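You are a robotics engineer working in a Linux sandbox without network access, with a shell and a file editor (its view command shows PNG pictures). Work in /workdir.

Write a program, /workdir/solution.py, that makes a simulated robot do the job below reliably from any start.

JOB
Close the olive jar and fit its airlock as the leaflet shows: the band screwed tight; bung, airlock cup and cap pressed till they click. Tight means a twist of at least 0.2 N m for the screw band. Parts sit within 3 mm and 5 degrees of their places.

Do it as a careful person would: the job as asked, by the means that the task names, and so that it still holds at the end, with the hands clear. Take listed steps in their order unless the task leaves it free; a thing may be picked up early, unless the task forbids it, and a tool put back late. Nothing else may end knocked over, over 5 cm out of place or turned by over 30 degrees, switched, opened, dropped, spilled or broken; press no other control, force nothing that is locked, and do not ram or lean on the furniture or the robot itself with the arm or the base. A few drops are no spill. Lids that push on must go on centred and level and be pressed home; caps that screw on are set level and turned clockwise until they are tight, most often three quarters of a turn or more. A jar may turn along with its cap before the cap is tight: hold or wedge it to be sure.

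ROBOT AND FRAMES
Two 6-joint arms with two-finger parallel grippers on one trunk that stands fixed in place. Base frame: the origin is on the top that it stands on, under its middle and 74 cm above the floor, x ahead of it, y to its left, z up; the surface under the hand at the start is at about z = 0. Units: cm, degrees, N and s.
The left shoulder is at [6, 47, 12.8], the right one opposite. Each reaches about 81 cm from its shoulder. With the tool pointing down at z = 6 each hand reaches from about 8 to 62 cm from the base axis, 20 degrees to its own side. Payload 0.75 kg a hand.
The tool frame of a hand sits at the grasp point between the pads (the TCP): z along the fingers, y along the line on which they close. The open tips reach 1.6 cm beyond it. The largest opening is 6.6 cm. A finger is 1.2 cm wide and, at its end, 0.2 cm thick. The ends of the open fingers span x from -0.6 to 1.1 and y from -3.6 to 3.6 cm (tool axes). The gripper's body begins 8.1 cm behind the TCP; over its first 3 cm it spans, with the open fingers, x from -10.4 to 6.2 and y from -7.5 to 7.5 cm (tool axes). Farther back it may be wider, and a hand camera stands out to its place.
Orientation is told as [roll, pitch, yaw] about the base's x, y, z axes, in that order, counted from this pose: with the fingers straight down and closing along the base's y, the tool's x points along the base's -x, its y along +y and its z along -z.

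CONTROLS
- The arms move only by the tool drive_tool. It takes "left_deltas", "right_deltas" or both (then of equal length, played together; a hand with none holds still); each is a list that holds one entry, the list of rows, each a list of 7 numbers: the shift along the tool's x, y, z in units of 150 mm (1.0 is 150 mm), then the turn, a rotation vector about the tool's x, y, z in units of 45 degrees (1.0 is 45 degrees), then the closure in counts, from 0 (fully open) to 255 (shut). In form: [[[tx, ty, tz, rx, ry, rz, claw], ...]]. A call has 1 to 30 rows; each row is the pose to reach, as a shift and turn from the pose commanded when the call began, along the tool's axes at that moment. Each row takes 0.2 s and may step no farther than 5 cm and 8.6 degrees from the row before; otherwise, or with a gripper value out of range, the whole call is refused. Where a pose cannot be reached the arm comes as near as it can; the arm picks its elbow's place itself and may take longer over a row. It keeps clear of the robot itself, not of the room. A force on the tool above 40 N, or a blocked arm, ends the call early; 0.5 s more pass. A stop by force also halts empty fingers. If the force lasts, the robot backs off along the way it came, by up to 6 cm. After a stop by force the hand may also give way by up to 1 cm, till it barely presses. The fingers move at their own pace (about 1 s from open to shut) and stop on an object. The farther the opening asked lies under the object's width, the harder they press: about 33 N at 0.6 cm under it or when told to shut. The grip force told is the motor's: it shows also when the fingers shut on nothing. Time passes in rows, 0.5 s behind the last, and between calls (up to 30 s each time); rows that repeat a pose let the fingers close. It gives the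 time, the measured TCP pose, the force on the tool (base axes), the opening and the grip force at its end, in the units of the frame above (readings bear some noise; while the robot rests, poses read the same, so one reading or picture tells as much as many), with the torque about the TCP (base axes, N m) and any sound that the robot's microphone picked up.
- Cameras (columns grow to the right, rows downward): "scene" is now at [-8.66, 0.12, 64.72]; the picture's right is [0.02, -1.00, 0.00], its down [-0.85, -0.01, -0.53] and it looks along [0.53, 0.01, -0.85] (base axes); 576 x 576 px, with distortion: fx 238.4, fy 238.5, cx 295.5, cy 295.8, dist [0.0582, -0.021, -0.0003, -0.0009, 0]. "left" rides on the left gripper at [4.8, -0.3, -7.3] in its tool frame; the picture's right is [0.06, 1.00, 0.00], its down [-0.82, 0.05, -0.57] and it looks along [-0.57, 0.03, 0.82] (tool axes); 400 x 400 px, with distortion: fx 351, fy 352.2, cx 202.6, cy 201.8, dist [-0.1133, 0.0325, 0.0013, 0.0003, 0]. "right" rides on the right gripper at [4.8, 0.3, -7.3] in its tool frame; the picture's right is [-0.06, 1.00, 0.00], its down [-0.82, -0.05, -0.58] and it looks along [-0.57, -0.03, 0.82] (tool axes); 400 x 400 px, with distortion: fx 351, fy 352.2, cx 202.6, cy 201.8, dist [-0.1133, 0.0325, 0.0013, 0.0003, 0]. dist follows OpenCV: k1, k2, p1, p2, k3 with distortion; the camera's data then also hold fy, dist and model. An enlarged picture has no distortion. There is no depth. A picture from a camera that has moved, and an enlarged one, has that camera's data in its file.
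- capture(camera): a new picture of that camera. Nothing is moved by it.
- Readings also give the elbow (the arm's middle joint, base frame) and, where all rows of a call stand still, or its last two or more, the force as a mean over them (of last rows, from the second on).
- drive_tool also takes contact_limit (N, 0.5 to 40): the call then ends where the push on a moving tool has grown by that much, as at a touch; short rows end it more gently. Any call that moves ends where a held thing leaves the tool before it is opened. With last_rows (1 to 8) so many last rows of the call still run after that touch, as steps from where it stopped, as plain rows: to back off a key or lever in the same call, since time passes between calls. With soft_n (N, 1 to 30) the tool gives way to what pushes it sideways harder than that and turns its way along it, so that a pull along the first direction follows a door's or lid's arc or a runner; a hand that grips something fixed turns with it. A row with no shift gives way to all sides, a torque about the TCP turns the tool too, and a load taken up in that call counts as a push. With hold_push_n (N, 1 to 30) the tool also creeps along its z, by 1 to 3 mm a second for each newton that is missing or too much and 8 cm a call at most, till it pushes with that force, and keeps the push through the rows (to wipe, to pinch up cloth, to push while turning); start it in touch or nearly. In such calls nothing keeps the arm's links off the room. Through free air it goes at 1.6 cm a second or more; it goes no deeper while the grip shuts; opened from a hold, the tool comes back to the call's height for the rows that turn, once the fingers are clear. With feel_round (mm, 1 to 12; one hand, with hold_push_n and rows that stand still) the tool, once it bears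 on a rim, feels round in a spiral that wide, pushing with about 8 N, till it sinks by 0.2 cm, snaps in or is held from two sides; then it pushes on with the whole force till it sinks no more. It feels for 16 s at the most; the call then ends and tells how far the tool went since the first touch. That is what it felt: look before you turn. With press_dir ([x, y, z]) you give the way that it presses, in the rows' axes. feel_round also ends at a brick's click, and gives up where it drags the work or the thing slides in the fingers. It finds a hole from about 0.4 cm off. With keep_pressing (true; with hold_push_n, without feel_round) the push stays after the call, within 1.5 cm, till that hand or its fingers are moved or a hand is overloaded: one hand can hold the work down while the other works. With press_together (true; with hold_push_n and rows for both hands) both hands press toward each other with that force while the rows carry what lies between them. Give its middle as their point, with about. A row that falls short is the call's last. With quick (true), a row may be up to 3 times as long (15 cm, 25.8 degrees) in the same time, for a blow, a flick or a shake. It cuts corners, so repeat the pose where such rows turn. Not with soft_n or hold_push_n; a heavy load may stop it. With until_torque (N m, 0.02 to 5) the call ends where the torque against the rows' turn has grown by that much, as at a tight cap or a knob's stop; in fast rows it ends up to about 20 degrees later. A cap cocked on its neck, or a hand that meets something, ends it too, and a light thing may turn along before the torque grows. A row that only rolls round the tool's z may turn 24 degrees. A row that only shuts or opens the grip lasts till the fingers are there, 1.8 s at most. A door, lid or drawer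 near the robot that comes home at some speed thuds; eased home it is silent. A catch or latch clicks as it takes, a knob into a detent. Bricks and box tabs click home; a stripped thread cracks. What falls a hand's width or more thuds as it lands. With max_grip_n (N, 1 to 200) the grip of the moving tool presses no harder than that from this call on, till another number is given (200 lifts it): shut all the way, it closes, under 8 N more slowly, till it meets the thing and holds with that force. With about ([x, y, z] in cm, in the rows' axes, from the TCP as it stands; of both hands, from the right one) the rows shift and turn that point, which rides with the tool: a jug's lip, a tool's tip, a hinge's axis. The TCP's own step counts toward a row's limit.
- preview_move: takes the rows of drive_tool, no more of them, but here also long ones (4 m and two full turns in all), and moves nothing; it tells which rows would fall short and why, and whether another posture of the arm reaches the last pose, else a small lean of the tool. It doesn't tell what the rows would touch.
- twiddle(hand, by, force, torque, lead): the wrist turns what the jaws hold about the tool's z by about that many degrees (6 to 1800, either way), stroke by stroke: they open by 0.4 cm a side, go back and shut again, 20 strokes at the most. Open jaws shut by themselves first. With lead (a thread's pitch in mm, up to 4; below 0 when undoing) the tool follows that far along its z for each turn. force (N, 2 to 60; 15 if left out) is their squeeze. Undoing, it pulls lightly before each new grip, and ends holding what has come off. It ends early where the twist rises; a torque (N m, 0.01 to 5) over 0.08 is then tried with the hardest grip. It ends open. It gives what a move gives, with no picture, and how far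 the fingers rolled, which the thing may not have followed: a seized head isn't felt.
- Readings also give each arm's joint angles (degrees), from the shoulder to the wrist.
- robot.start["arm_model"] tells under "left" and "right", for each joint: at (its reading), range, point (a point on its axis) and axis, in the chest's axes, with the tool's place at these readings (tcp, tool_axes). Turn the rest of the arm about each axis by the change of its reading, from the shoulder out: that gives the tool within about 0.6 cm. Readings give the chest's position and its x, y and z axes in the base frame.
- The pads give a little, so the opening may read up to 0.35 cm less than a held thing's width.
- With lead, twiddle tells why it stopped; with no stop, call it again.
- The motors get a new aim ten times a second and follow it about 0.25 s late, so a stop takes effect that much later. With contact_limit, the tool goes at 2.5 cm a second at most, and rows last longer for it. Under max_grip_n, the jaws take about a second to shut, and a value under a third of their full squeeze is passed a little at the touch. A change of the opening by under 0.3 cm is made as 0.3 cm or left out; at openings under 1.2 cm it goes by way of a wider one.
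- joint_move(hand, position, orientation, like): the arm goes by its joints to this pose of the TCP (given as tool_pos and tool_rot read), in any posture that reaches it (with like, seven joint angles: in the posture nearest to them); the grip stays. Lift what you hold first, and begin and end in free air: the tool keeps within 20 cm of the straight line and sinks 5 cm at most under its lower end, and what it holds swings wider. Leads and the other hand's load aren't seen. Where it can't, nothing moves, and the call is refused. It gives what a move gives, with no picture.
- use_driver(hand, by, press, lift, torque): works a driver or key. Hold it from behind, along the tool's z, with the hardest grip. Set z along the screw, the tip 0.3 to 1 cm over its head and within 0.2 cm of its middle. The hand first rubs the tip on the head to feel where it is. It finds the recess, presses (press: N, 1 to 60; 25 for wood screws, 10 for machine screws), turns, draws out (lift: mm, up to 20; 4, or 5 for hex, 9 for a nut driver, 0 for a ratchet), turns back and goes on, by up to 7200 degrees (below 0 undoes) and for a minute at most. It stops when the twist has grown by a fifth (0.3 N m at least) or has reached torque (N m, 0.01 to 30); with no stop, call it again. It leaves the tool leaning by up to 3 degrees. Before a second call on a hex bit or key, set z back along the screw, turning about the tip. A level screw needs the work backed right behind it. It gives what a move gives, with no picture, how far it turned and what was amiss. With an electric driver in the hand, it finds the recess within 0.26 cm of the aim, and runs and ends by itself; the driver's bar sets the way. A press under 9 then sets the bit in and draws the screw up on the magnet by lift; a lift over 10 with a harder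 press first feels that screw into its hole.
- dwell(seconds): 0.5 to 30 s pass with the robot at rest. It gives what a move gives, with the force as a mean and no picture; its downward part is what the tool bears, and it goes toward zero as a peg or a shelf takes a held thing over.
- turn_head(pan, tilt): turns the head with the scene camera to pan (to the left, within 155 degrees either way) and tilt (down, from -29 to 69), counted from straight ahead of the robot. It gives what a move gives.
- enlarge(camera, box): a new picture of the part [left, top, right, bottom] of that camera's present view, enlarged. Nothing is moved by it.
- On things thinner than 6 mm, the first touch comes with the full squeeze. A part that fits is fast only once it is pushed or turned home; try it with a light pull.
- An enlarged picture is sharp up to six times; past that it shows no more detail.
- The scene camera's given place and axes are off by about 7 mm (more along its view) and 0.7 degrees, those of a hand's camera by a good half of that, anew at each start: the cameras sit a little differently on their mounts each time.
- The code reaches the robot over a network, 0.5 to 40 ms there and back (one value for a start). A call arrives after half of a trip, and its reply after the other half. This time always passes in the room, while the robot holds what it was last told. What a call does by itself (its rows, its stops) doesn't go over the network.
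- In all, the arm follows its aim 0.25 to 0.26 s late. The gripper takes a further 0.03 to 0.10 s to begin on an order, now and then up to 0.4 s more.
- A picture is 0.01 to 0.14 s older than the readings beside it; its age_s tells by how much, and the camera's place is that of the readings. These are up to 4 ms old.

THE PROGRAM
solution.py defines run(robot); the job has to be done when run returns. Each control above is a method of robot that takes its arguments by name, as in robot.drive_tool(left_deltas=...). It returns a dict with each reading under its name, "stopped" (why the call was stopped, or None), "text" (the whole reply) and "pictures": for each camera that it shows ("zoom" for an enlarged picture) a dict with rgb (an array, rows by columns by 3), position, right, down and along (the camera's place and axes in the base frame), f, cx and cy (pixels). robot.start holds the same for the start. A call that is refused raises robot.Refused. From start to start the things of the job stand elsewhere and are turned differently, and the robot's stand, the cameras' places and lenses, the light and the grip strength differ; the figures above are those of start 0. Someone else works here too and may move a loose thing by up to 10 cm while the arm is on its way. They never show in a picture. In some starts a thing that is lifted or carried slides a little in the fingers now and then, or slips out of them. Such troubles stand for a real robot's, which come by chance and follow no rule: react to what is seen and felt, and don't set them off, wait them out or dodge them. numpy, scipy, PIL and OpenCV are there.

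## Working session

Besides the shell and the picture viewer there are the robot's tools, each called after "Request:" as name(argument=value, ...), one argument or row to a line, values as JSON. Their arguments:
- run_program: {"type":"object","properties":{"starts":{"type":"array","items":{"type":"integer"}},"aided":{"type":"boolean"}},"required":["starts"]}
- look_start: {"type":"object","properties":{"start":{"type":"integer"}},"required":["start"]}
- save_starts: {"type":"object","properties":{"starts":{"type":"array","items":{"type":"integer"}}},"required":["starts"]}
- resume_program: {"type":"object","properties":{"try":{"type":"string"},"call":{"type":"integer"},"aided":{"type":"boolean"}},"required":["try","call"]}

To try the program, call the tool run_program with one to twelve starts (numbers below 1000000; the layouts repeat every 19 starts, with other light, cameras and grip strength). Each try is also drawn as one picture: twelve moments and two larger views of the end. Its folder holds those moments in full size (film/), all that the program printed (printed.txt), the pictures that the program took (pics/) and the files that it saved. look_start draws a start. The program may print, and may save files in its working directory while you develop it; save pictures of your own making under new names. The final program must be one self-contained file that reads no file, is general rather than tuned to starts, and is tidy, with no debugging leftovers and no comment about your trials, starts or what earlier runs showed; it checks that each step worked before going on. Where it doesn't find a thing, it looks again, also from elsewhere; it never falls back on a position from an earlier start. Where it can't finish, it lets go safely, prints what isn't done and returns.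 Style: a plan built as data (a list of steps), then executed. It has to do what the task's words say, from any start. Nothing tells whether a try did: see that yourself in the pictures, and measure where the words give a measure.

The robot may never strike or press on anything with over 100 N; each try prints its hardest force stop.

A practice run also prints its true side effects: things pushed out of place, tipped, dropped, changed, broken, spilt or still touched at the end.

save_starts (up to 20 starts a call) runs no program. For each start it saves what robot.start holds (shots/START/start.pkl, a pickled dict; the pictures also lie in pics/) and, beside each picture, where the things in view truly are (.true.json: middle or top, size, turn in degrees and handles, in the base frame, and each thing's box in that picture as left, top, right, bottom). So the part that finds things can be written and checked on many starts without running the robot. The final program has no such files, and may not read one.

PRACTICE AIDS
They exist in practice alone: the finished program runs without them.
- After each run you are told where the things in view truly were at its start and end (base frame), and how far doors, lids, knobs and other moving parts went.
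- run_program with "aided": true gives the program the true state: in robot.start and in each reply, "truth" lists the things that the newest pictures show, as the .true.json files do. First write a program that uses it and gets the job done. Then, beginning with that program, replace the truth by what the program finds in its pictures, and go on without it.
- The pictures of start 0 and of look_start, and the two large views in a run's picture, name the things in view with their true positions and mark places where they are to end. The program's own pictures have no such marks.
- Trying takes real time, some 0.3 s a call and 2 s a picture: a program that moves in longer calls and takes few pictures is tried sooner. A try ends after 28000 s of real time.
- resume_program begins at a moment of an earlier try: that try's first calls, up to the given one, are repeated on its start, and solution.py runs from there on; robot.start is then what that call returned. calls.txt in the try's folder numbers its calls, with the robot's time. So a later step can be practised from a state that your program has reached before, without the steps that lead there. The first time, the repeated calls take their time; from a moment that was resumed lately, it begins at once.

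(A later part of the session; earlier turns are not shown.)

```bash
        hand = self.nearest(self.jar.pos)[0]
        self.jar.pos, height = self.sightings.get(hand, self.jar.pos), max(height, self.room.stack_top)
        axes = hand.reaching(self.jar.at(height + 7.0), tool_axes(bearing(self.jar.pos - hand.shoulder), 15.0))[1]
        self.travel(hand, hand.reaching(self.jar.at(height), axes, IN_VIEW))
        whole = self.sight_jar(hand, self.stack(*part.sits_on, part.name), 2.5, 0.05, 0.25)
        hand.settle(whole.at(height + 4.0), axes, 0.3)
        self.sight_jar(hand, whole, 0.8, 0.05, 0.25)
        return hand

    def in_place(self, part):
        """Whether the part is where it belongs; if it lies askew on the jar, the room is told so."""
        body, miss, slant = self.gauge(self.come_over(part), part)
        if body.support > 0.5:
            if miss[2] < part.proud and sideways(miss) < max(part.play, PLACE_LIMIT) and slant < part.askew:
                return True
            self.room.things[part.name] = body
        return False

    # -- handling a part

    def take(self, hand, part, axes):
        """Pick the part up and give it as it lay; gives None if it lies otherwise than was thought."""
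        body = self.room.things[part.name]
        rise = body.hull()[:, 2].max() - body.at(part.pinch)[2] + part.bite + 0.7
        hand.claw = 255.0 * max(1 - (part.width + 2.2) / FULL_OPENING, 0.0)
        self.travel(hand, hand.reaching(body.at(part.pinch), axes, IN_VIEW + (rise - 1.5) * UP))
        usual = body.loose and not body.upset
        for reach, lean in ((3.0, 4.0), (1.0, 1.0), (0.6, 0.5), (0.6, 0.5), (0.6, 0.5)):
            before, body = body, self.sight(hand, body, reach, lean if usual else 5.0)[0]
            if body.support < 0.7 and before.loose and reach > 2:
                seen = sorted_out(Chart(hand.view()).parts([part.name], self.jar, self.room.stack_top))
                self.room.things[part.name] = seen[part.name] if seen else confirmed(body, 0.7)
                return None
            body = hand.level(confirmed(body)) if usual else confirmed(body)
            if sideways(body.axis) > 0.5:
                axes = turn((bearing(body.axis) - bearing(before.axis)) * UP) @ axes
            self.room.things[part.name] = body
            goal = part.pose(body, axes)[0]
            if reach < 2 and sideways(goal - hand.pos) < 0.13 and np.linalg.norm(turn_vector(axes @ hand.axes.T)) < 2:
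                break
            hand.stroke(*part.pose(body, axes, rise))
        hand.shift(goal + 0.15 * UP - hand.pos, 0.6)
        hand.held, self.hold = body, part
        hand.grip(0.0, part.force)
        del self.room.things[part.name]
        hand.shift(5.0 * UP)
        hand.refit_load(hand.view(spread(hand.held.hull(), 0.9)))
        return body

    @staticmethod
    def carrying(hand, body, axes, clear=0.0):
        """The pose near the given axes that brings the held part to where the body is, raised by clear."""
        axes = turn(swing(axes @ hand.load.axis, body.axis)) @ axes
        return body.pos - axes @ hand.load.pos + clear * UP, axes

    def set_down(self, hand, part, spot, axes):
        """Put the held part on the table; a flat one that comes down on its edge is drawn along until it lies."""
        pos, axes = self.carrying(hand, spot, axes)
        self.travel(hand, (pos + 4.0 * UP, axes))
        hand.settle(pos + 1.5 * UP, axes, 0.5)
        shape, way = SHAPES[part.name], [(pos - 0.8 * UP, axes)]
        if shape.radius > 0.75 * shape.height and 20.0 < spot.slant < 115.0:
            back = -heading(bearing(spot.axis))
            sink = shape.foot_height(spot.slant) + part.pinch * (spot.axis[2] - 1.0) - 0.3
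            way = [(pos + 0.7 * UP, axes), (pos + 2.5 * back - 0.7 * UP, axes),
                   (pos + 4.0 * back - sink * UP, turn(swing(axes[:, 2], -UP) / 2) @ axes)]
        for pose in way:
            for _ in range(2):
                if not hand.play(line(hand.pose, pose, 0.3), contact_limit=8.0)["stopped"] or hand.pos[2] < pos[2] + 0.7:
                    break
        self.room.things[part.name] = resting(hand.held, spot.slant)
        hand.let_go(2.2)
        hand.shift(6.0 * UP)

    def fetch(self, part):
        """Take the part with a grasp that can seat it, by way of other places if need be; gives hand and axes."""
        for _ in range(7):
            body = self.find(part.name)
            ways = [] if body.upset else self.ways_to_seat(part)
            ways = ((hand, self.grasp(hand, part, body, pitch), axes) for hand, pitch, axes in ways)
            hand, axes, seat_axes = next((way for way in ways if way[1] is not None), (None, None, None))
            if hand:
                if self.take(hand, part, axes):
                    return hand, seat_axes
                continue
            hold = part.suiting(body)
            hand, axes, spot, spot_axes = self.way_to_relay(hold, body)
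            if lay := self.take(hand, hold, axes):
                table = lay.loose * (lay.pos[2] - resting(lay, lay.slant).pos[2])
                self.set_down(hand, hold, spot.moved(table * UP), spot_axes)
                if body.upset:
                    self.survey()
        raise Trouble(f"no grasp can seat the {part.name}")

    def approach(self, hand, part, axes):
        """Bring the held part near the jar, to where the camera sees the jar's top past it."""
        self.jar.pos = self.sightings.get(hand, self.jar.pos)
        x, y, z = part.past
        for at in ((x, y, z), (x, -y, z + 1.0), (x + 1.0, y / 2 + 2.0, z - 2.0), (x + 1.0, -y / 2 - 2.0, z - 2.0)):
            pose = hand.reaching(self.jar.at(self.room.stack_top), axes, at)
            if self.room.clearance(hand, pose, hand.opening, load=hand.load) > SAFE:
                self.travel(hand, pose)
                seen = self.sight(hand, self.stack(*part.sits_on), 3.0, 1.5)[0]
                if seen.support > 0.55:
                    self.jar.pos = hand.level(seen).pos
                    return
        raise Trouble(f"the place of the {part.name} is not to be seen")

    def align(self, hand, part, axes, bias):
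        """Bring the held part into line just above its entry, less a bias; gives how far it is above its seat."""
        stack = self.stack(*part.sits_on)
        hand.settle(*backed(self.carrying(hand, stack, axes, part.entry + part.look[0]), part.look[1]), 0.2)
        stack, view = self.sight(hand, stack, 1.0, 1.5)
        mate = refine(view, replace(confirmed(stack), parts=stack.parts[-1:]), 0.05,
                      [hand.held, replace(stack, parts=stack.parts[:-1])][:len(stack.parts)], (0.3, 0.3, 0.01))
        offset = np.clip(flat(mate.pos - stack.pos), -0.15, 0.15) - bias
        stack = hand.level(stack)
        for within in np.linspace(0.07, 0.16, 7):
            hand.settle(*self.carrying(hand, stack.moved(offset), axes, part.entry + HOVER), 0.05)
            stack = self.sight_jar(hand, stack, 0.4, 0.1, 0.4)
            miss = hand.held.pos - stack.at(part.seat) - offset
            if sideways(miss) < within:
                break
        return miss[2]

    def insert(self, part):
        """Fetch a part, lower it into its place and let go of it; where it catches on a rim it is lifted again."""
        hand, axes = self.fetch(part)
        self.approach(hand, part, axes)
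        grasp, bias = hand.load, np.zeros(3)
        for _ in range(5):
            hand.bear_down(self.align(hand, part, axes, bias) - part.short, part.push)
            miss = self.gauge(hand, part)[1]
            hand.ease()
            if miss[2] < part.proud and sideways(miss) < part.play:
                hand.let_go(part.release)
                self.room.stack_top = max(self.room.stack_top, part.seat + SHAPES[part.name].height)
                hand.shift((self.jar.at(self.room.stack_top)[2] + 1.5 - hand.fingers().middle[2]) * UP, 0.8)
                return
            bias += 0.7 * flat(miss) * (miss[2] < part.proud)
            hand.shift((part.entry + 1.5 - part.seat - miss[2]) * UP, 0.8)
            if angle(grasp.axis, hand.load.axis) > 20.0 or (hand.load.pos - grasp.pos) @ grasp.axis > 0.7:
                break
        raise Trouble(f"the {part.name} does not go into its place")

    def press(self, part, forces, done):
        """Press on the top of a part with the finger tips, harder each time, until it is done."""
        hand, body = self.come_over(part), self.seat(part)
        axes, height = hand.axes, SHAPES[part.name].height

        def pose_over(target, clear=1.5):
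            return target.at(height) + clear * UP - FINGER_TIP * axes[:, 2], axes

        for force in forces:
            if done(hand):
                return
            hand.grip(part.tips)
            body = self.hover(hand, body, pose_over, 0.15)
            hand.bear_down(hand.pos[2] - pose_over(body, -0.2)[0][2], force)
            hand.ease()
            hand.shift(2.0 * UP, 0.8)
            hand.stroke(*pose_over(body, 2.5))
        if not done(hand):
            raise Trouble(f"the {part.name} does not go home")

    # -- the steps of the plan

    def put(self, part):
        """Set a part in its place, unless it is there."""
        if part.name in self.room.things or not self.in_place(part):
            self.turned = 0.0
            self.insert(part)
            if not self.in_place(part):
                raise Trouble(f"the {part.name} does not lie in its place")
        self.placed.append(part.name)
        self.room.stack_top = max(self.room.stack_top, part.seat + SHAPES[part.name].height)

    def flatten(self, part):
        """Press a part down until it lies flat on its seat."""
        def lies_flat(hand):
            body, miss, slant = self.gauge(hand, part)
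            return confirmed(body) and miss[2] < 0.25 and slant < 3.0

        self.press(part, (12.0, 16.0, 20.0, 20.0), lies_flat)

    def click(self, part):
        """Press a part until its click is heard."""
        if self.link.clicks == self.clicks:
            self.press(part, (8.0, 12.0, 16.0, 20.0, 23.0, 26.0), lambda hand: self.link.clicks > self.clicks)
        self.clicks = self.link.clicks

    def screw(self, part):
        """Turn the band clockwise, stroke by stroke, pressing the jar on the table so that it stays put.

        It is tight when it has gone down its thread and a fresh stroke meets the torque at once."""
        hand, axes = self.way_to_screw(part)
        self.jar.pos = self.sightings.get(hand, self.jar.pos)
        body = self.seat(part).moved(part.short * UP)
        hand.claw = 0.0
        self.travel(hand, hand.reaching(body.middle, axes, IN_VIEW))
        body = hand.level(confirmed(self.sight(hand, body, 2.5, 3.0)[0]))
        for _ in range(10):
            hand.play(line(hand.pose, part.pose(body, axes, 3.0), 3.0))
            body = self.hover(hand, body, lambda band: part.pose(band, axes, 2.2), 0.15)
            hand.bear_down(hand.pos[2] - part.pose(body, axes)[0][2])
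            hand.grip(0.0)
            hand.bear_down(0.0, SCREW_PUSH)
            went, stopped = hand.twist(body.at(part.pinch), STROKE, SCREW_TORQUE)
            self.turned += went
            hand.ease()
            hand.grip(FULL_OPENING)
            hand.shift(3.0 * UP, 0.8)
            if stopped and went < 20.0 and self.turned > THREAD:
                return
        raise Trouble(f"the {part.name} does not get tight")

    # -- running the plan

    def clear_up(self):
        """Get the hands clear and empty, and chart the table anew."""
        for hand in self.hands:
            if not hand.parked and self.room.things:
                hand.ease()
                if not hand.load:
                    hand.let_go(0.6)
                hand.shift(4.0 * UP)
            if hand.load:
                pitch = round(np.degrees(np.arctan2(-hand.load.axis[0], -hand.load.axis[2])))
                self.set_down(hand, self.hold, *self.way_down(self.hold, hand.held, [(hand, pitch)])[2:])
        self.survey()
        for hand in self.hands:
            if not hand.calibrated:
                hand.calibrate()

    def first_undone(self, plan, step):
        """The step to go on with: an earlier one if a part has come off the jar."""
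        for number, name in enumerate(self.placed):
            if name in self.room.things:
                del self.placed[number:]
                self.room.stack_top = max([16.5] + [PARTS[n].seat + SHAPES[n].height for n in self.placed])
                return plan.index(("put", name))
        return step

    def execute(self, plan):
        """Work through the steps, starting afresh after each trouble; gives those that are not done."""
        step = 0
        for _ in range(TROUBLES):
            try:
                self.clear_up()
                step = self.first_undone(plan, step)
                while step < len(plan):
                    action, name = plan[step]
                    getattr(self, action)(PARTS[name])
                    step += 1
                break
            except Trouble as trouble:
                print(f"{' '.join(plan[step])}: {trouble}")
        for _ in range(3):
            try:
                self.clear_up() if step < len(plan) else [self.park(hand) for hand in self.hands]
                break
            except Trouble as trouble:
                print(f"clearing up: {trouble}")
        return plan[step:]


def run(robot):
    left = Job(robot).execute(PLAN)
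    print("not done: " + ", ".join(" ".join(step) for step in left) if left else "done")
E
cat > /tmp/e.py <<'E'
import sys; sys.path.insert(0,'/workdir/dev')
from ed import sub
sub('src/a_head.py','from functools import cache\nfrom itertools import islice','from itertools import chain, islice')
sub('src/c_vision.py','''    def hull(self):''','''    def moved_to(self, spot):
        return self.moved(flat(spot - self.middle))

    def hull(self):''','chain = [self.corner','outline = [self.corner','zip(chain, chain[1:])','zip(outline, outline[1:])')
sub('src/f_room.py','def columns(self, without=None):','def columns(self, without):','if name == without:','if name in without:',
'def gaps(self, points, without=None):','def gaps(self, points, without=()):',
'''opening=FULL_OPENING, target=None, load=None, sag=0.0):
        """How freely the arm stands at a pose, SAFE being just enough; the fingers may touch the target."""''',
'''opening=FULL_OPENING, touched=(), load=None, sag=0.0, margin=0.0):
        """How freely the arm stands at a pose, SAFE being just enough; the fingers may touch some things."""''',
'''        return min(self.gaps(body).min(), 2 * body[:, 2].min() - 0.6, self.gaps(np.array(ends), target).min() + 1.5,
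                   self.gaps(np.linspace(elbow, wrist, 8)).min() - 3.5)''',
'''        things = min(self.gaps(body).min(), self.gaps(np.array(ends), touched).min() + 1.5,
                     self.gaps(np.linspace(elbow, wrist, 8)).min() - 3.5)
        return min(things - margin, 2 * body[:, 2].min() - 0.6)''')
sub('dev/dbg.py',"traced(Job,'take','align','way_to_relay','put','screw','press','check','clear_up','set_down')","traced(Job,'take','align','way_to_relay','put','screw','press','in_place','clear_up','set_down','approach','come_over')",
"m,b=_gauge(self,h,n); pr('GAUGE',n.name,m,f'slant {b:.1f}'); return m,b","x,m,b=_gauge(self,h,n); pr('GAUGE',n.name,'held' if h.load else 'free',m,f'slant {b:.1f} sup {x.support:.2f} w {h.opening}'); return x,m,b")
sub('dev/sim.py',"job.origin[0].width","job.hold.width","return {'stopped':'x' if 'until_torque' in o else None}","return {'stopped':None}",
"globals()['fill']=lambda *a:0","globals()['fill']=lambda *a:1; globals()['refine']=lambda v,m,*a:m\n    tw=TW\n    def twist(h,*a):\n        w,_=tw(h,*a); return (w,False) if job.turned<546 else (5,True)\n    Hand.twist=twist",
"env.fill=fill","env.fill=fill; env.refine=refine","def fake(job):","TW=Hand.twist\ndef fake(job):",
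"        except Trouble as e: job.notes.append(f'!!{job.now}: {e}')","        except Trouble as e: job.notes.append(f'!!{job.now}: {e}'); break")
E
python3 /tmp/e.py; time OMP_NUM_THREADS=1 python3 sim.py
```

```text
0 9s Rweight10 Lseal15 Llid20 Lband20 Rbung15 Rcup35 Rfloat25 Rcap25
1 12s Lweight15 Lseal15 Llid15 tight1.2@put lid Lband5 Lbung15 tight1.3@put bung Rcup35 Rfloat30 Rcap30
2 9s Rweight5 tight0.9@put weight Lseal15 Llid15 Lband15 Rbung15 Rcup35 !!put cup: there is no free way for the right arm
3 11s Lweight10 Lseal15 Llid15 Lband5 Rbung15 Rcup0 Rcup35 Lfloat25 Rcap25
4 36s Lweight5 Lseal15 Rlid45 Rlid25 Lband5 Lbung15 Rcup35 Rfloat0 Lfloat20 Rcap0 Lcap20
5 11s Lweight5 Lseal15 Rlid15 Lband5 Rbung15 Rcup35 Rfloat30 Rcap25
6 10s Lweight5 Lseal15 Llid15 Lband5 Lbung15 Rcup30 Rfloat25 Lcap15
7 15s Lweight15 Lseal15 Llid15 Lband15 Rbung30 Rcup35 Rfloat20 Lfloat30 Lcap25
8 14s Rweight5 Lseal20 Llid25 Lband25 Rbung15 Rcup10 Lcup35 Rfloat15 Rcap15
9 22s Lweight5 Lseal15 Llid15 Lband5 Lbung20 Rcup0 Rcup35 Rfloat20 Lfloat20 Rcap0 Lcap20
10 12s Rweight10 Rseal15 Rlid15 Lband10 Rbung15 Rcup0 Rcup35 Rfloat15 Rcap15
11 11s Rweight5 Lseal15 Llid20 Lband20 Rbung15 Rcup0 Rcup35 Rfloat15 Rcap15
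12 13s Lweight15 Lseal15 Rlid15 Lband15 Lbung15 Rcup30 Rfloat15 Rcap15
13 22s Lweight15 Lseal15 Llid15 Lband15 Rbung0 Lbung15 Lcup0 Lcup35 Rfloat0 Lfloat30 Rcap0 Lcap25
14 12s Lweight5 Lseal15 Llid15 Lband5 Lbung15 Rcup10 Rcup35 Rfloat25 Lcap25
15 12s Rweight5 Lseal15 Rlid15 Lband15 Lbung20 Rcup30 Rfloat20 Rcap15
16 15s Lweight5 Lseal15 Llid20 Lband5 Lbung30 Rcup0 Rcup35 Rfloat30 Rcap25
17 4s Lweight15 !!put weight: there is no free way for the left arm
18 16s Lweight20 Lseal15 Llid15 Lband5 Rbung25 Lcup35 Rfloat0 Lfloat20 Rcap0 Lcap20
real	2m18.303s
user	4m22.993s
sys	0m0.188s
```

```bash
cd /workdir; wc -l src/*.py; cat src/a_head.py src/b_parts.py src/c_vision.py
```

```text
   71 src/a_head.py
   47 src/b_parts.py
  411 src/c_vision.py
  124 src/d_chart.py
  311 src/e_arm.py
   95 src/f_room.py
   69 src/g_plan.py
  502 src/h_job.py
 1630 total
"""Close the olive jar and fit its airlock, in the order of the leaflet.

Every part is a surface of revolution.  Its pose is found by fitting the edges of its model to a
picture.  The hand's camera sees the held part and its seat at once, so the errors of the arm's
readings drop out of the alignment.  Units: cm, degrees, N.
"""
from copy import copy
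from dataclasses import dataclass, field, replace
from itertools import chain, islice

import cv2
import numpy as np
from scipy.ndimage import map_coordinates
from scipy.spatial.transform import Rotation

UP = np.array([0.0, 0.0, 1.0])


# ---------------------------------------------------------------- geometry

def unit(v):
    v = np.asarray(v, float)
    return v / np.maximum(np.linalg.norm(v, axis=-1, keepdims=True), 1e-12)


def turn(vector):
    """Rotation matrix of a rotation vector in degrees."""
    return Rotation.from_rotvec(np.radians(vector)).as_matrix()


def turn_vector(matrix):
    return np.degrees(Rotation.from_matrix(matrix).as_rotvec())


def angle(a, b):
    return float(np.degrees(np.arctan2(np.linalg.norm(np.cross(a, b)), np.dot(a, b))))


def swing(a, b):
    """Smallest rotation vector that takes direction a to direction b."""
    return unit(np.cross(a, b)) * angle(a, b)


def heading(degrees):
    return np.array([np.cos(np.radians(degrees)), np.sin(np.radians(degrees)), 0.0])


def slanted(slant, azimuth):
    """The direction so many degrees from upright, towards an azimuth."""
    return np.cos(np.radians(slant)) * UP + np.sin(np.radians(slant)) * heading(azimuth)


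def bearing(v):
    return float(np.degrees(np.arctan2(v[1], v[0])))


def flat(v):
    return np.asarray(v, float) * (1, 1, 0)


def sideways(v):
    return float(np.hypot(v[0], v[1]))


def spread(points, reach):
    return np.vstack([points + step for step in np.vstack([np.eye(3), -np.eye(3)]) * reach])


def ramp(x, low, high):
    return np.clip((x - low) / (high - low), 0.0, 1.0)

# ---------------------------------------------------------------- the parts

@dataclass(frozen=True)
class Shape:
    """A part as it looks."""
    profile: tuple              # closed and counter-clockwise, as (radius, height)
    tint: tuple                 # logs against the table: red over green, blue over green, least brightness
    rests: tuple = (0,)         # slants of its axis with which it can rest on a level top, the usual one first

    @property
    def radius(self):
        return max(r for r, _ in self.profile)

    @property
    def height(self):
        return max(z for _, z in self.profile)

    def foot_height(self, slant):
        """How high its foot is when it touches a level top at that slant."""
        return max(r * np.sin(np.radians(slant)) - z * np.cos(np.radians(slant)) for r, z in self.profile)


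SHAPES = {
    "glass": Shape(((0, 0), (5.3, 0), (5.75, 0.5), (5.75, 11.3), (4.9, 12.9), (2.6, 14.2), (2.6, 16.5), (0, 16.5)),
                   (-0.13, 0.1, -1.6)),
    "jar": Shape(((2.27, 16.49), (2.6, 16.49), (2.6, 16.5), (2.27, 16.5)), (-0.13, 0.33, -0.35)),
    "weight": Shape(((0, 0), (1.95, 0), (2.1, 0.15), (2.1, 0.9), (0.7, 0.9), (0.7, 1.7), (0.9, 1.86), (0.9, 2.5),
                     (0.75, 2.65), (0, 2.65)),
                    (-0.42, 0.76, -1.6), (0, 127, 180)),
    "seal": Shape(((1.88, 0), (2.08, 0), (2.18, 0.1), (2.18, 0.6), (2.6, 0.6), (2.6, 0.8), (1.88, 0.8)),
                  (0.55, -0.55, -1.6), (0, 180)),
    "lid": Shape(((0.95, 0), (1.7, 0), (1.82, 0.12), (1.82, 0.6), (2.6, 0.6), (2.6, 0.78), (1.29, 0.78), (1.29, 2.2),
                  (1.05, 2.2), (0.95, 2.1)),
                 (-0.13, 0.28, -1.6), (0, 133, 180)),
    "band": Shape(((2.72, 0), (3.0, 0), (3.0, 1.68), (2.88, 1.8), (2.2, 1.8), (2.2, 1.61), (2.72, 1.61)),
                  (0.18, -0.8, -1.6), (0, 90, 180)),
    "bung": Shape(((0.48, 0), (0.8, 0), (0.92, 0.2), (0.92, 1.2), (1.4, 1.2), (1.4, 2.5), (1.3, 2.6), (0.615, 2.6),
                   (0.48, 2.465)),
                  (1.05, 0.0, -1.6), (0, 64, 90, 180)),
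    "cup": Shape(((0, 0), (0.32, 0), (0.44, 0.12), (0.44, 1.8), (1.72, 1.8), (1.8, 1.88), (1.8, 7.02), (1.67, 7.02),
                  (1.61, 6.96), (1.61, 2.0), (0, 2.0)),
                 (-0.21, 0.35, -1.6), (90, 180)),
    "float": Shape(((0.945, 0), (1.1, 0), (1.1, 3.27), (0.97, 3.4), (0, 3.4), (0, 3.2), (0.945, 3.2)),
                   (0.01, -0.98, -1.6), (0, 90, 180)),
    "cap": Shape(((1.85, 0), (2.09, 0), (2.09, 1.13), (2.02, 1.2), (0, 1.2), (0, 1.0), (1.85, 1.0)),
                 (-0.98, -0.45, -1.6), (0, 90, 180)),
}

# ---------------------------------------------------------------- vision

class View:
    """A picture with its camera; white is the table's log colour as this camera sees it."""

    def __init__(self, picture, white=(0.18, -0.38, 5.4)):
        self.rgb = np.asarray(picture["rgb"])
        self.eye = np.array(picture["position"], float)
        u, _, v = np.linalg.svd(np.column_stack([picture[k] for k in ("right", "down", "along")]))
        self.axes = u @ v
        self.focal = np.array([picture["f"], picture.get("fy", picture["f"])], float)
        self.centre = np.array([picture["cx"], picture["cy"]], float)
        self.lens = np.array(picture.get("dist", np.zeros(5)), float)
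        self.size = np.array(self.rgb.shape[1::-1])
        self.white = np.array(white)
        self.fingers = []

    def project(self, points):
        local = (np.asarray(points, float) - self.eye) @ self.axes
        xy = local[..., :2] / np.maximum(local[..., 2:], 0.1)
        x, y = xy[..., 0], xy[..., 1]
        k1, k2, p1, p2, _ = self.lens
        r2 = np.minimum(x * x + y * y, 3.0)
        gain = 1 + k1 * r2 + k2 * r2 * r2
        bent = np.stack([x * gain + 2 * p1 * x * y + p2 * (r2 + 2 * x * x),
                         y * gain + 2 * p2 * x * y + p1 * (r2 + 2 * y * y)], -1)
        return bent * self.focal + self.centre

    def rays(self, pixels):
        xy = (np.asarray(pixels, float).reshape(-1, 1, 2) - self.centre) / self.focal
        xy = cv2.undistortPoints(xy, np.eye(3), self.lens).reshape(-1, 2)
        return unit(np.column_stack([xy, np.ones(len(xy))]) @ self.axes.T)

    def on_level(self, pixels, height):
        rays = self.rays(pixels)
        return self.eye + rays * ((height - self.eye[2]) / np.minimum(rays[:, 2:], -1e-3))

    def scale(self, point):
        """Pixels to the cm at a point."""
        return self.focal[0] / max((point - self.eye) @ self.axes[:, 2], 0.1)

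    def inside(self, pixels, margin=0.0):
        return np.all((pixels >= margin) & (pixels <= self.size - 1 - margin), axis=-1)

    def around(self, points):
        """The piece of the view that holds the points."""
        pixels = np.clip(self.project(points), 0, self.size - 1).astype(int)
        low, high = np.maximum(pixels.min(0) - 8, 0), pixels.max(0) + 8
        piece = copy(self)
        piece.rgb, piece.centre = self.rgb[low[1]:high[1], low[0]:high[0]], self.centre - low
        piece.size = np.array(piece.rgb.shape[1::-1])
        piece.fingers = [(*plane, outline - np.float32(low)) for *plane, outline in self.fingers]
        return piece

    def logs(self, blur):
        return np.log(cv2.GaussianBlur(self.rgb.astype(np.float32), (0, 0), blur) + 6.0)

    def likeness(self, logs, tint):
        """How much each pixel looks like a tint (None: like the black fingers), from 0 to 1."""
        if tint is None:
            return 1.0 - ramp(logs.max(-1), 4.45, 5.0)
        chroma = logs[..., ::2] - logs[..., 1:2] - self.white[:2]
        strength, way = np.hypot(*tint[:2]), unit(tint[:2])
        along, across = chroma @ way / strength, chroma @ (way[1], -way[0])
        width = 0.06 + 0.2 * strength * np.maximum(along, 1.0)
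        return (ramp(along, 0.25, 0.6) * (1 - ramp(along, 2.0, 2.6)) * np.exp(-(across / width) ** 4 / 2)
                * ramp(logs.max(-1) - self.white[2], tint[2] - 0.4, tint[2]))

    def behind_fingers(self, points):
        hidden = np.zeros(len(points), bool)
        for normal, offset, outline in self.fingers:
            pixels = self.project(points)
            covered = [cv2.pointPolygonTest(outline, (float(u), float(v)), True) > -4 for u, v in pixels]
            hidden |= np.array(covered, bool) & (points @ normal > offset)
        return hidden


@dataclass
class Edges:
    """Samples along a model's visible edges; side tells on which side of the picture's normal a tint lies."""
    points: np.ndarray
    tangents: np.ndarray
    tints: list
    side: np.ndarray

    def keep(self, mask):
        return Edges(self.points[mask], self.tangents[mask], self.tints, self.side[:, mask])

    def in_picture(self, view):
        pixels = view.project(self.points)
        along = unit(view.project(self.points + 0.01 * self.tangents) - pixels)
        return pixels, np.column_stack([along[:, 1], -along[:, 0]])


@dataclass
class Body:
    """Parts stacked on one axis, as (name, height of its foot), and where they stand."""
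    parts: tuple
    pos: np.ndarray
    axis: np.ndarray = field(default_factory=UP.copy)
    support: float = 0.0

    def at(self, height):
        return self.pos + height * self.axis

    @property
    def span(self):
        heights = [z + foot for name, foot in self.parts for _, z in SHAPES[name].profile]
        return min(heights), max(heights)

    @property
    def middle(self):
        return self.at(np.mean(self.span))

    @property
    def radius(self):
        return max(SHAPES[name].radius for name, _ in self.parts)

    @property
    def slant(self):
        return angle(UP, self.axis)

    @property
    def name(self):
        return self.parts[-1][0]

    @property
    def upset(self):
        """Whether it lies otherwise than usual."""
        return abs(self.slant - SHAPES[self.parts[0][0]].rests[0]) > 20.0

    @property
    def loose(self):
        """Whether it is down on the table rather than on the jar."""
        return self.pos[2] < 8.0

    def frame(self):
        return turn(swing(UP, self.axis)) if self.axis[2] > -0.999 else np.diag([1.0, -1.0, -1.0])

    def moved(self, shift=0.0, rotation=np.eye(3), about=None):
        about = self.middle if about is None else about
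        return replace(self, pos=about + rotation @ (self.pos - about) + shift, axis=rotation @ self.axis)

    def moved_to(self, spot):
        return self.moved(flat(spot - self.middle))

    def hull(self):
        ring = np.array([heading(a) for a in range(0, 360, 30)]) @ self.frame().T * self.radius
        return np.vstack([ring + self.at(z) for z in self.span])

    def faces(self):
        """Rows of r, z, dr, dz and the part's number, one for each cone or ring of the surface."""
        rows = []
        for number, (name, foot) in enumerate(self.parts):
            corners = np.array(SHAPES[name].profile, float) + (0, foot)
            steps = np.roll(corners, -1, 0) - corners
            rows += [(*c, *s, number) for c, s in zip(corners, steps) if c[0] + abs(s[0]) > 0]
        return np.array(rows)

    def cast(self, eye, rays):
        """Distance to the first hit of each ray, and the number of the part hit (-1: none)."""
        frame = self.frame()
        o, d = (eye - self.pos) @ frame, rays @ frame
        r, z, dr, dz, number = self.faces().T
        dx, dy, dh = d[:, :1], d[:, 1:2], d[:, 2:]
        level = np.abs(dz) < 1e-6
        slope = dr / np.where(level, 1.0, dz)
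        r0, r1 = r + slope * (o[2] - z), slope * dh
        a, b, c = dx * dx + dy * dy - r1 * r1, o[0] * dx + o[1] * dy - r0 * r1, o[0] ** 2 + o[1] ** 2 - r0 * r0
        with np.errstate(all="ignore"):
            root = np.sqrt(b * b - a * c)
            t = np.where(level, (z - o[2]) / dh, np.array([(-b - root) / a, (-b + root) / a]))
            share = np.where(level, (np.hypot(o[0] + t * dx, o[1] + t * dy) - r) / dr, (o[2] + t * dh - z) / dz)
            t = np.where((share >= 0) & (share <= 1) & (t > 0), t, np.inf).min(0)
        nearest = t.min(1)
        return nearest, np.where(np.isfinite(nearest), number[t.argmin(1)], -1)

    def edges(self, view, others=(), margin=3):
        """Creases and contours that the view shows."""
        frame, scale = self.frame(), view.scale(self.middle)
        eye = (view.eye - self.pos) @ frame
        pitch = max(0.05 * self.radius, 1.5 / scale)
        points, tangents = [], []
        faces = self.faces()
        for r, z, dr, dz, _ in faces:
            if r > 0:
                a = np.linspace(0, 2 * np.pi, int(2 * np.pi * r / pitch) + 6, endpoint=False)
                points.append(np.column_stack([r * np.cos(a), r * np.sin(a), np.full(len(a), z)]))
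                tangents.append(np.column_stack([-np.sin(a), np.cos(a), 0 * a]))
            cosine = (r + dr / dz * (eye[2] - z)) / max(np.hypot(*eye[:2]), 1e-6) if abs(dz) > 1e-6 else 2.0
            count = int(np.hypot(dr, dz) / pitch)
            if abs(cosine) < 1 and count:
                share = (np.arange(count)[:, None] + 0.5) / count
                for sign in (1, -1):
                    out = heading(bearing(eye) + sign * np.degrees(np.arccos(cosine)))
                    points.append((r + share * dr) * out + (z + share * dz) * UP)
                    tangents.append(np.tile(unit(dr * out + dz * UP), (count, 1)))
        points, tangents = np.vstack(points) @ frame.T + self.pos, np.vstack(tangents) @ frame.T
        distance = np.linalg.norm(points - view.eye, axis=1)
        across = unit(np.cross(tangents, points - view.eye)) * 0.004
        seen = np.maximum(*(self.cast(view.eye, unit(points + s * across - view.eye))[0] for s in (1, -1)))
        keep = (seen > distance - 0.05) & view.inside(view.project(points), margin)
        points, tangents, across, distance = points[keep], tangents[keep], across[keep] * 15, distance[keep]
        keep = ~view.behind_fingers(points)
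        for other in others:
            for s in (1, -1):
                keep &= other.cast(view.eye, unit(points + s * across - view.eye))[0] > distance
        edges = Edges(points[keep], tangents[keep], [SHAPES[name].tint for name, _ in self.parts],
                      np.zeros((len(self.parts), keep.sum())))
        if keep.any():
            pixels, normals = edges.in_picture(view)
            for s in (1, -1):
                hit = self.cast(view.eye, view.rays(pixels + s * normals * 0.05 * scale))[1]
                edges.side += s * (hit == np.arange(len(self.parts))[:, None])
        return edges


@dataclass
class Fingers:
    """The outline of the two open finger ends, as a model to be fitted like a body."""
    pos: np.ndarray
    axes: np.ndarray
    opening: float
    support: float = 0.0
    radius: float = 1.5

    @property
    def middle(self):
        return self.pos + FINGER_TIP * self.axes[:, 2]

    def moved(self, shift=0.0, rotation=np.eye(3)):
        return replace(self, pos=self.middle + rotation @ (self.pos - self.middle) + shift, axes=rotation @ self.axes)

    def corner(self, side, x, outer, back):
        """A point on a finger's long edge, so far back from the tip."""
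        y = self.opening / 2 + outer * (0.2 + 0.27 * back)
        return self.pos + self.axes @ (x * (0.5 + 0.21 * back), side * y, FINGER_TIP - back)

    def edges(self, view, others=(), margin=3):
        points, tangents = [], []
        for side in (1, -1):
            outline = [self.corner(side, *c) for c in ((1, 1, 2), (1, 1, 0), (1, 0, 0), (-1, 0, 0), (-1, 0, 2.5))]
            for a, b in zip(outline, outline[1:]):
                count = int(np.linalg.norm(b - a) / 0.06)
                points.append(a + (b - a) * (np.arange(count)[:, None] + 0.5) / count)
                tangents.append(np.tile(side * unit(b - a), (count, 1)))
        edges = Edges(np.vstack(points), np.vstack(tangents), [None], np.ones((1, sum(map(len, points)))))
        return edges.keep(view.inside(view.project(edges.points), margin))

    def shadows(self, view):
        """For each finger: the half space behind its inner face, and its outline in the view."""
        result = []
        for side in (1, -1):
            corners = [self.corner(side, x, outer, back) for x in (1, -1) for outer in (0, 1) for back in (0, 5)]
            normal = side * self.axes[:, 1]
            outline = cv2.convexHull(view.project(np.array(corners)).astype(np.float32))
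            result.append((normal, self.pos @ normal + self.opening / 2 - 0.1, outline))
        return result


FINGER_TIP = 1.6


def search(view, model, reach, rise, others=()):
    """Slide the model by up to reach, and about rise in height, to where tints and edges agree best."""
    scale = view.scale(model.middle)
    edges = model.edges(view, margin=-reach * scale)
    if len(edges.points) < 10:
        return model
    shrink = min(1.0, 22.0 / (scale * min(model.radius, 2.0)))
    logs = cv2.resize(view.logs(0.5 / shrink), None, fx=shrink, fy=shrink, interpolation=cv2.INTER_LINEAR)
    free = np.ones(logs.shape[:2], np.uint8)
    for other in others:
        rays = view.rays((np.argwhere(free < 2)[:, ::-1] + 0.5) / shrink - 0.5)
        free &= (other.cast(view.eye, rays)[1] < 0).reshape(free.shape)
    free = cv2.erode(free, np.ones((5, 5), np.uint8), borderValue=0)
    span = int(reach * scale * shrink) + 2
    pad = 2 * span + 2

    def window(image, pixel):
        u, v = np.clip(np.round(pixel).astype(int) + pad - span, 0, np.array(image.shape[::-1]) - 2 * span - 1)
        return image[v:v + 2 * span + 1, u:u + 2 * span + 1]

    gx, gy = (cv2.Sobel(logs, cv2.CV_32F, *order, scale=1.0) for order in ((1, 0), (0, 1)))
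    slopes = [np.pad(free * (np.tanh(np.linalg.norm(gx * np.cos(a) + gy * np.sin(a), axis=2))
                             - 0.7 * np.tanh(np.linalg.norm(gy * np.cos(a) - gx * np.sin(a), axis=2))), pad)
              for a in np.arange(8) * np.pi / 8]
    tints = [np.pad(view.likeness(logs, tint), pad) for tint in edges.tints]
    free = np.pad(free, pad)
    ray = model.middle - view.eye
    down, right = np.mgrid[-span:span + 1, -span:span + 1] / (scale * shrink)
    depth = np.hypot(rise, 0.7 * reach)
    best, found = -np.inf, model
    count = int(depth / np.linalg.norm(ray) / 0.03) + 1
    for farther in np.linspace(-depth, depth, 2 * count + 1):
        pixels, normals = replace(edges, points=edges.points + farther * unit(ray)).in_picture(view)
        pixels = (pixels + 0.5) * shrink - 0.5
        way = np.round(np.arctan2(normals[:, 1], normals[:, 0]) / np.pi * 8).astype(int) % 8
        score, seen = np.zeros((2, *down.shape))
        for i, pixel in enumerate(pixels):
            score += 0.6 * window(slopes[way[i]], pixel)
            seen += window(free, pixel)
            for tint, side in zip(tints, edges.side[:, i]):
                if side:
                    step = 1.5 * side * normals[i]
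                    score += (window(tint, pixel + step) - window(tint, pixel - step)) * window(free, pixel)
        higher = right * view.axes[2, 0] + down * view.axes[2, 1] + farther * unit(ray)[2]
        score /= 0.75 * seen + 0.25 * len(pixels)
        score -= 0.04 * ((right ** 2 + down ** 2) / reach ** 2 + (farther / depth) ** 2 + (higher / rise) ** 2)
        v, u = np.unravel_index(score.argmax(), score.shape)
        if score[v, u] > best:
            best = score[v, u]
            pixel = view.project(model.middle) + np.array([u - span, v - span]) / shrink
            found = model.moved(view.eye + view.rays(pixel)[0] * (np.linalg.norm(ray) + farther) - model.middle)
    return found


def nearest_edges(view, logs, edges, width):
    """For each sample: the offset along its normal to the best edge, and how far to trust it."""
    pixels, normals = edges.in_picture(view)
    steps = np.arange(-2 * width - 2.5, 2 * width + 2.6, 0.5)
    grid = pixels[:, None] + steps[:, None] * normals[:, None]
    strip = np.stack([map_coordinates(logs[..., c], (grid[..., 1], grid[..., 0]), order=1, mode="nearest")
                      for c in range(3)], -1)
    contrast = np.linalg.norm(strip[:, 4:] - strip[:, :-4], axis=2)
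    slope = np.linalg.norm(np.exp(strip[:, 4:]) - np.exp(strip[:, :-4]), axis=2)
    strength = contrast / (contrast + 0.15)
    for tint, side in zip(edges.tints, edges.side):
        like = view.likeness(strip, tint)
        like = np.pad(like, ((0, 0), (4, 4)), mode="edge")
        strength += 0.7 * np.maximum(side[:, None] * (like[:, 12:] - like[:, :-12]), 0) * ramp(contrast, 0.03, 0.1)
    peak = np.zeros_like(slope, bool)
    peak[:, 1:-1] = (slope[:, 1:-1] >= slope[:, :-2]) & (slope[:, 1:-1] > slope[:, 2:])
    steps = steps[2:-2]
    merit = peak * strength * np.exp(-0.5 * (steps / width) ** 2)
    rows, best = np.arange(len(pixels)), np.clip(merit.argmax(1), 1, len(steps) - 2)
    before, here, after = (slope[rows, best + k] for k in (-1, 0, 1))
    offset = steps[best] + np.clip(0.25 * (before - after) / np.minimum(before - 2 * here + after, -1e-9), -0.5, 0.5)
    return offset, np.minimum(strength[rows, best], 1.0) * peak[rows, best] * ramp(contrast[rows, best], 0.03, 0.08)


def refine(view, model, lean, others=(), within=1.0):
    """Fit the model to the picture's edges: its place within about so many cm, its axis within about lean degrees."""
    fine = np.clip(view.scale(model.middle) / 45.0, 0.7, 1.6)
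    coarse = max(view.scale(model.middle) * min(model.radius, 2.0) / 14.0, 1.5 * fine)
    prior = np.diag(np.r_[np.ones(3) * within, [lean] * 3] ** -2.0)
    total, logs = np.zeros(6), view.logs(0.8 * fine)
    for width in np.r_[np.geomspace(coarse, 1.2 * fine, 7), [1.2 * fine] * 2]:
        edges = model.edges(view, others)
        if len(edges.points) < 10:
            return replace(model, support=0.0)
        offset, trust = nearest_edges(view, logs, edges, width)
        pixels, normals = edges.in_picture(view)
        pull = np.column_stack([((view.project(edges.points + 0.01 * e) - pixels) * normals).sum(1) / 0.01
                                for e in np.eye(3)])
        jacobian = np.column_stack([pull, np.radians(np.cross(edges.points - model.middle, pull))])
        step = np.zeros(6)
        for _ in range(5):
            weight = trust / (1 + ((offset - jacobian @ step) / (0.6 * width)) ** 2) / (2 * fine) ** 2
            step = np.linalg.solve(jacobian.T * weight @ jacobian + prior, jacobian.T * weight @ offset - prior @ total)
        total += step
        model = model.moved(step[:3], turn(step[3:]))
    outline = np.abs(edges.side).max(0) > 0
    hits = ramp(trust, 0.2, 0.6) * (np.abs(offset) < 1.5 * fine)
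    whole = np.abs(model.edges(view, margin=-1000).side).max(0).sum()
    return replace(model, support=float(hits[outline].sum() / max(outline.sum(), 0.25 * whole, 1)))


def fit(view, model, reach, rise, lean, others=()):
    guesses = (model, search(view, model, reach, rise, others))
    return max((refine(view, guess, lean, others, min(reach / 2, 1.0)) for guess in guesses), key=lambda m: m.support)


def best_fit(view, guesses, reach, lean, others=()):
    """The first guess's fit if it is a good one, else the best of them all."""
    best = fit(view, guesses[0], reach, 0.7 * reach, 3.0, others)
    most = best.support + 0.08
    for guess in guesses:
        if most > 0.88:
            break
        body = fit(view, guess, 1.5, 1.0, lean, others)
        if body.support > most and fill(view, body, others) > 0.5:
            best, most = body, body.support
    return best


def fill(view, body, others=()):
    """How much of the top part's visible face has its tint."""
    corners = np.clip(view.project(body.hull()), 0, view.size - 1)
    pixels = np.stack(np.meshgrid(*np.linspace(corners.min(0), corners.max(0), 40).T), -1).reshape(-1, 2)
    rays = view.rays(pixels)
    distance, number = body.cast(view.eye, rays)
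    seen = number == len(body.parts) - 1
    for other in others:
        seen &= other.cast(view.eye, rays)[0] > distance
    seen[seen] = ~view.behind_fingers(view.eye + rays[seen] * distance[seen, None])
    u, v = np.round(pixels[seen]).astype(int).T
    return float(view.likeness(view.logs(1.5)[v, u], SHAPES[body.name].tint).sum() / max(seen.sum(), 10))


def table_white(view):
    """Log colour of the wooden top, which fills most of the bright part of the view."""
    logs = view.logs(1.5)[::4, ::4].reshape(-1, 3)
    grid = np.stack(np.meshgrid(*(np.arange(0, n, 4) for n in view.size)), -1).reshape(-1, 2)
    spots = view.on_level(grid, 0.0)
    top = (spots[:, 0] > 0) & (spots[:, 0] < 55) & (np.abs(spots[:, 1]) < 50) & (logs[:, 0] > 4.6)
    colour = np.column_stack([logs[:, ::2] - logs[:, 1:2], logs[:, 0]])
    top &= colour[:, 1] < -0.2
    return np.median(colour[top], axis=0) if top.sum() > 200 else view.white
```

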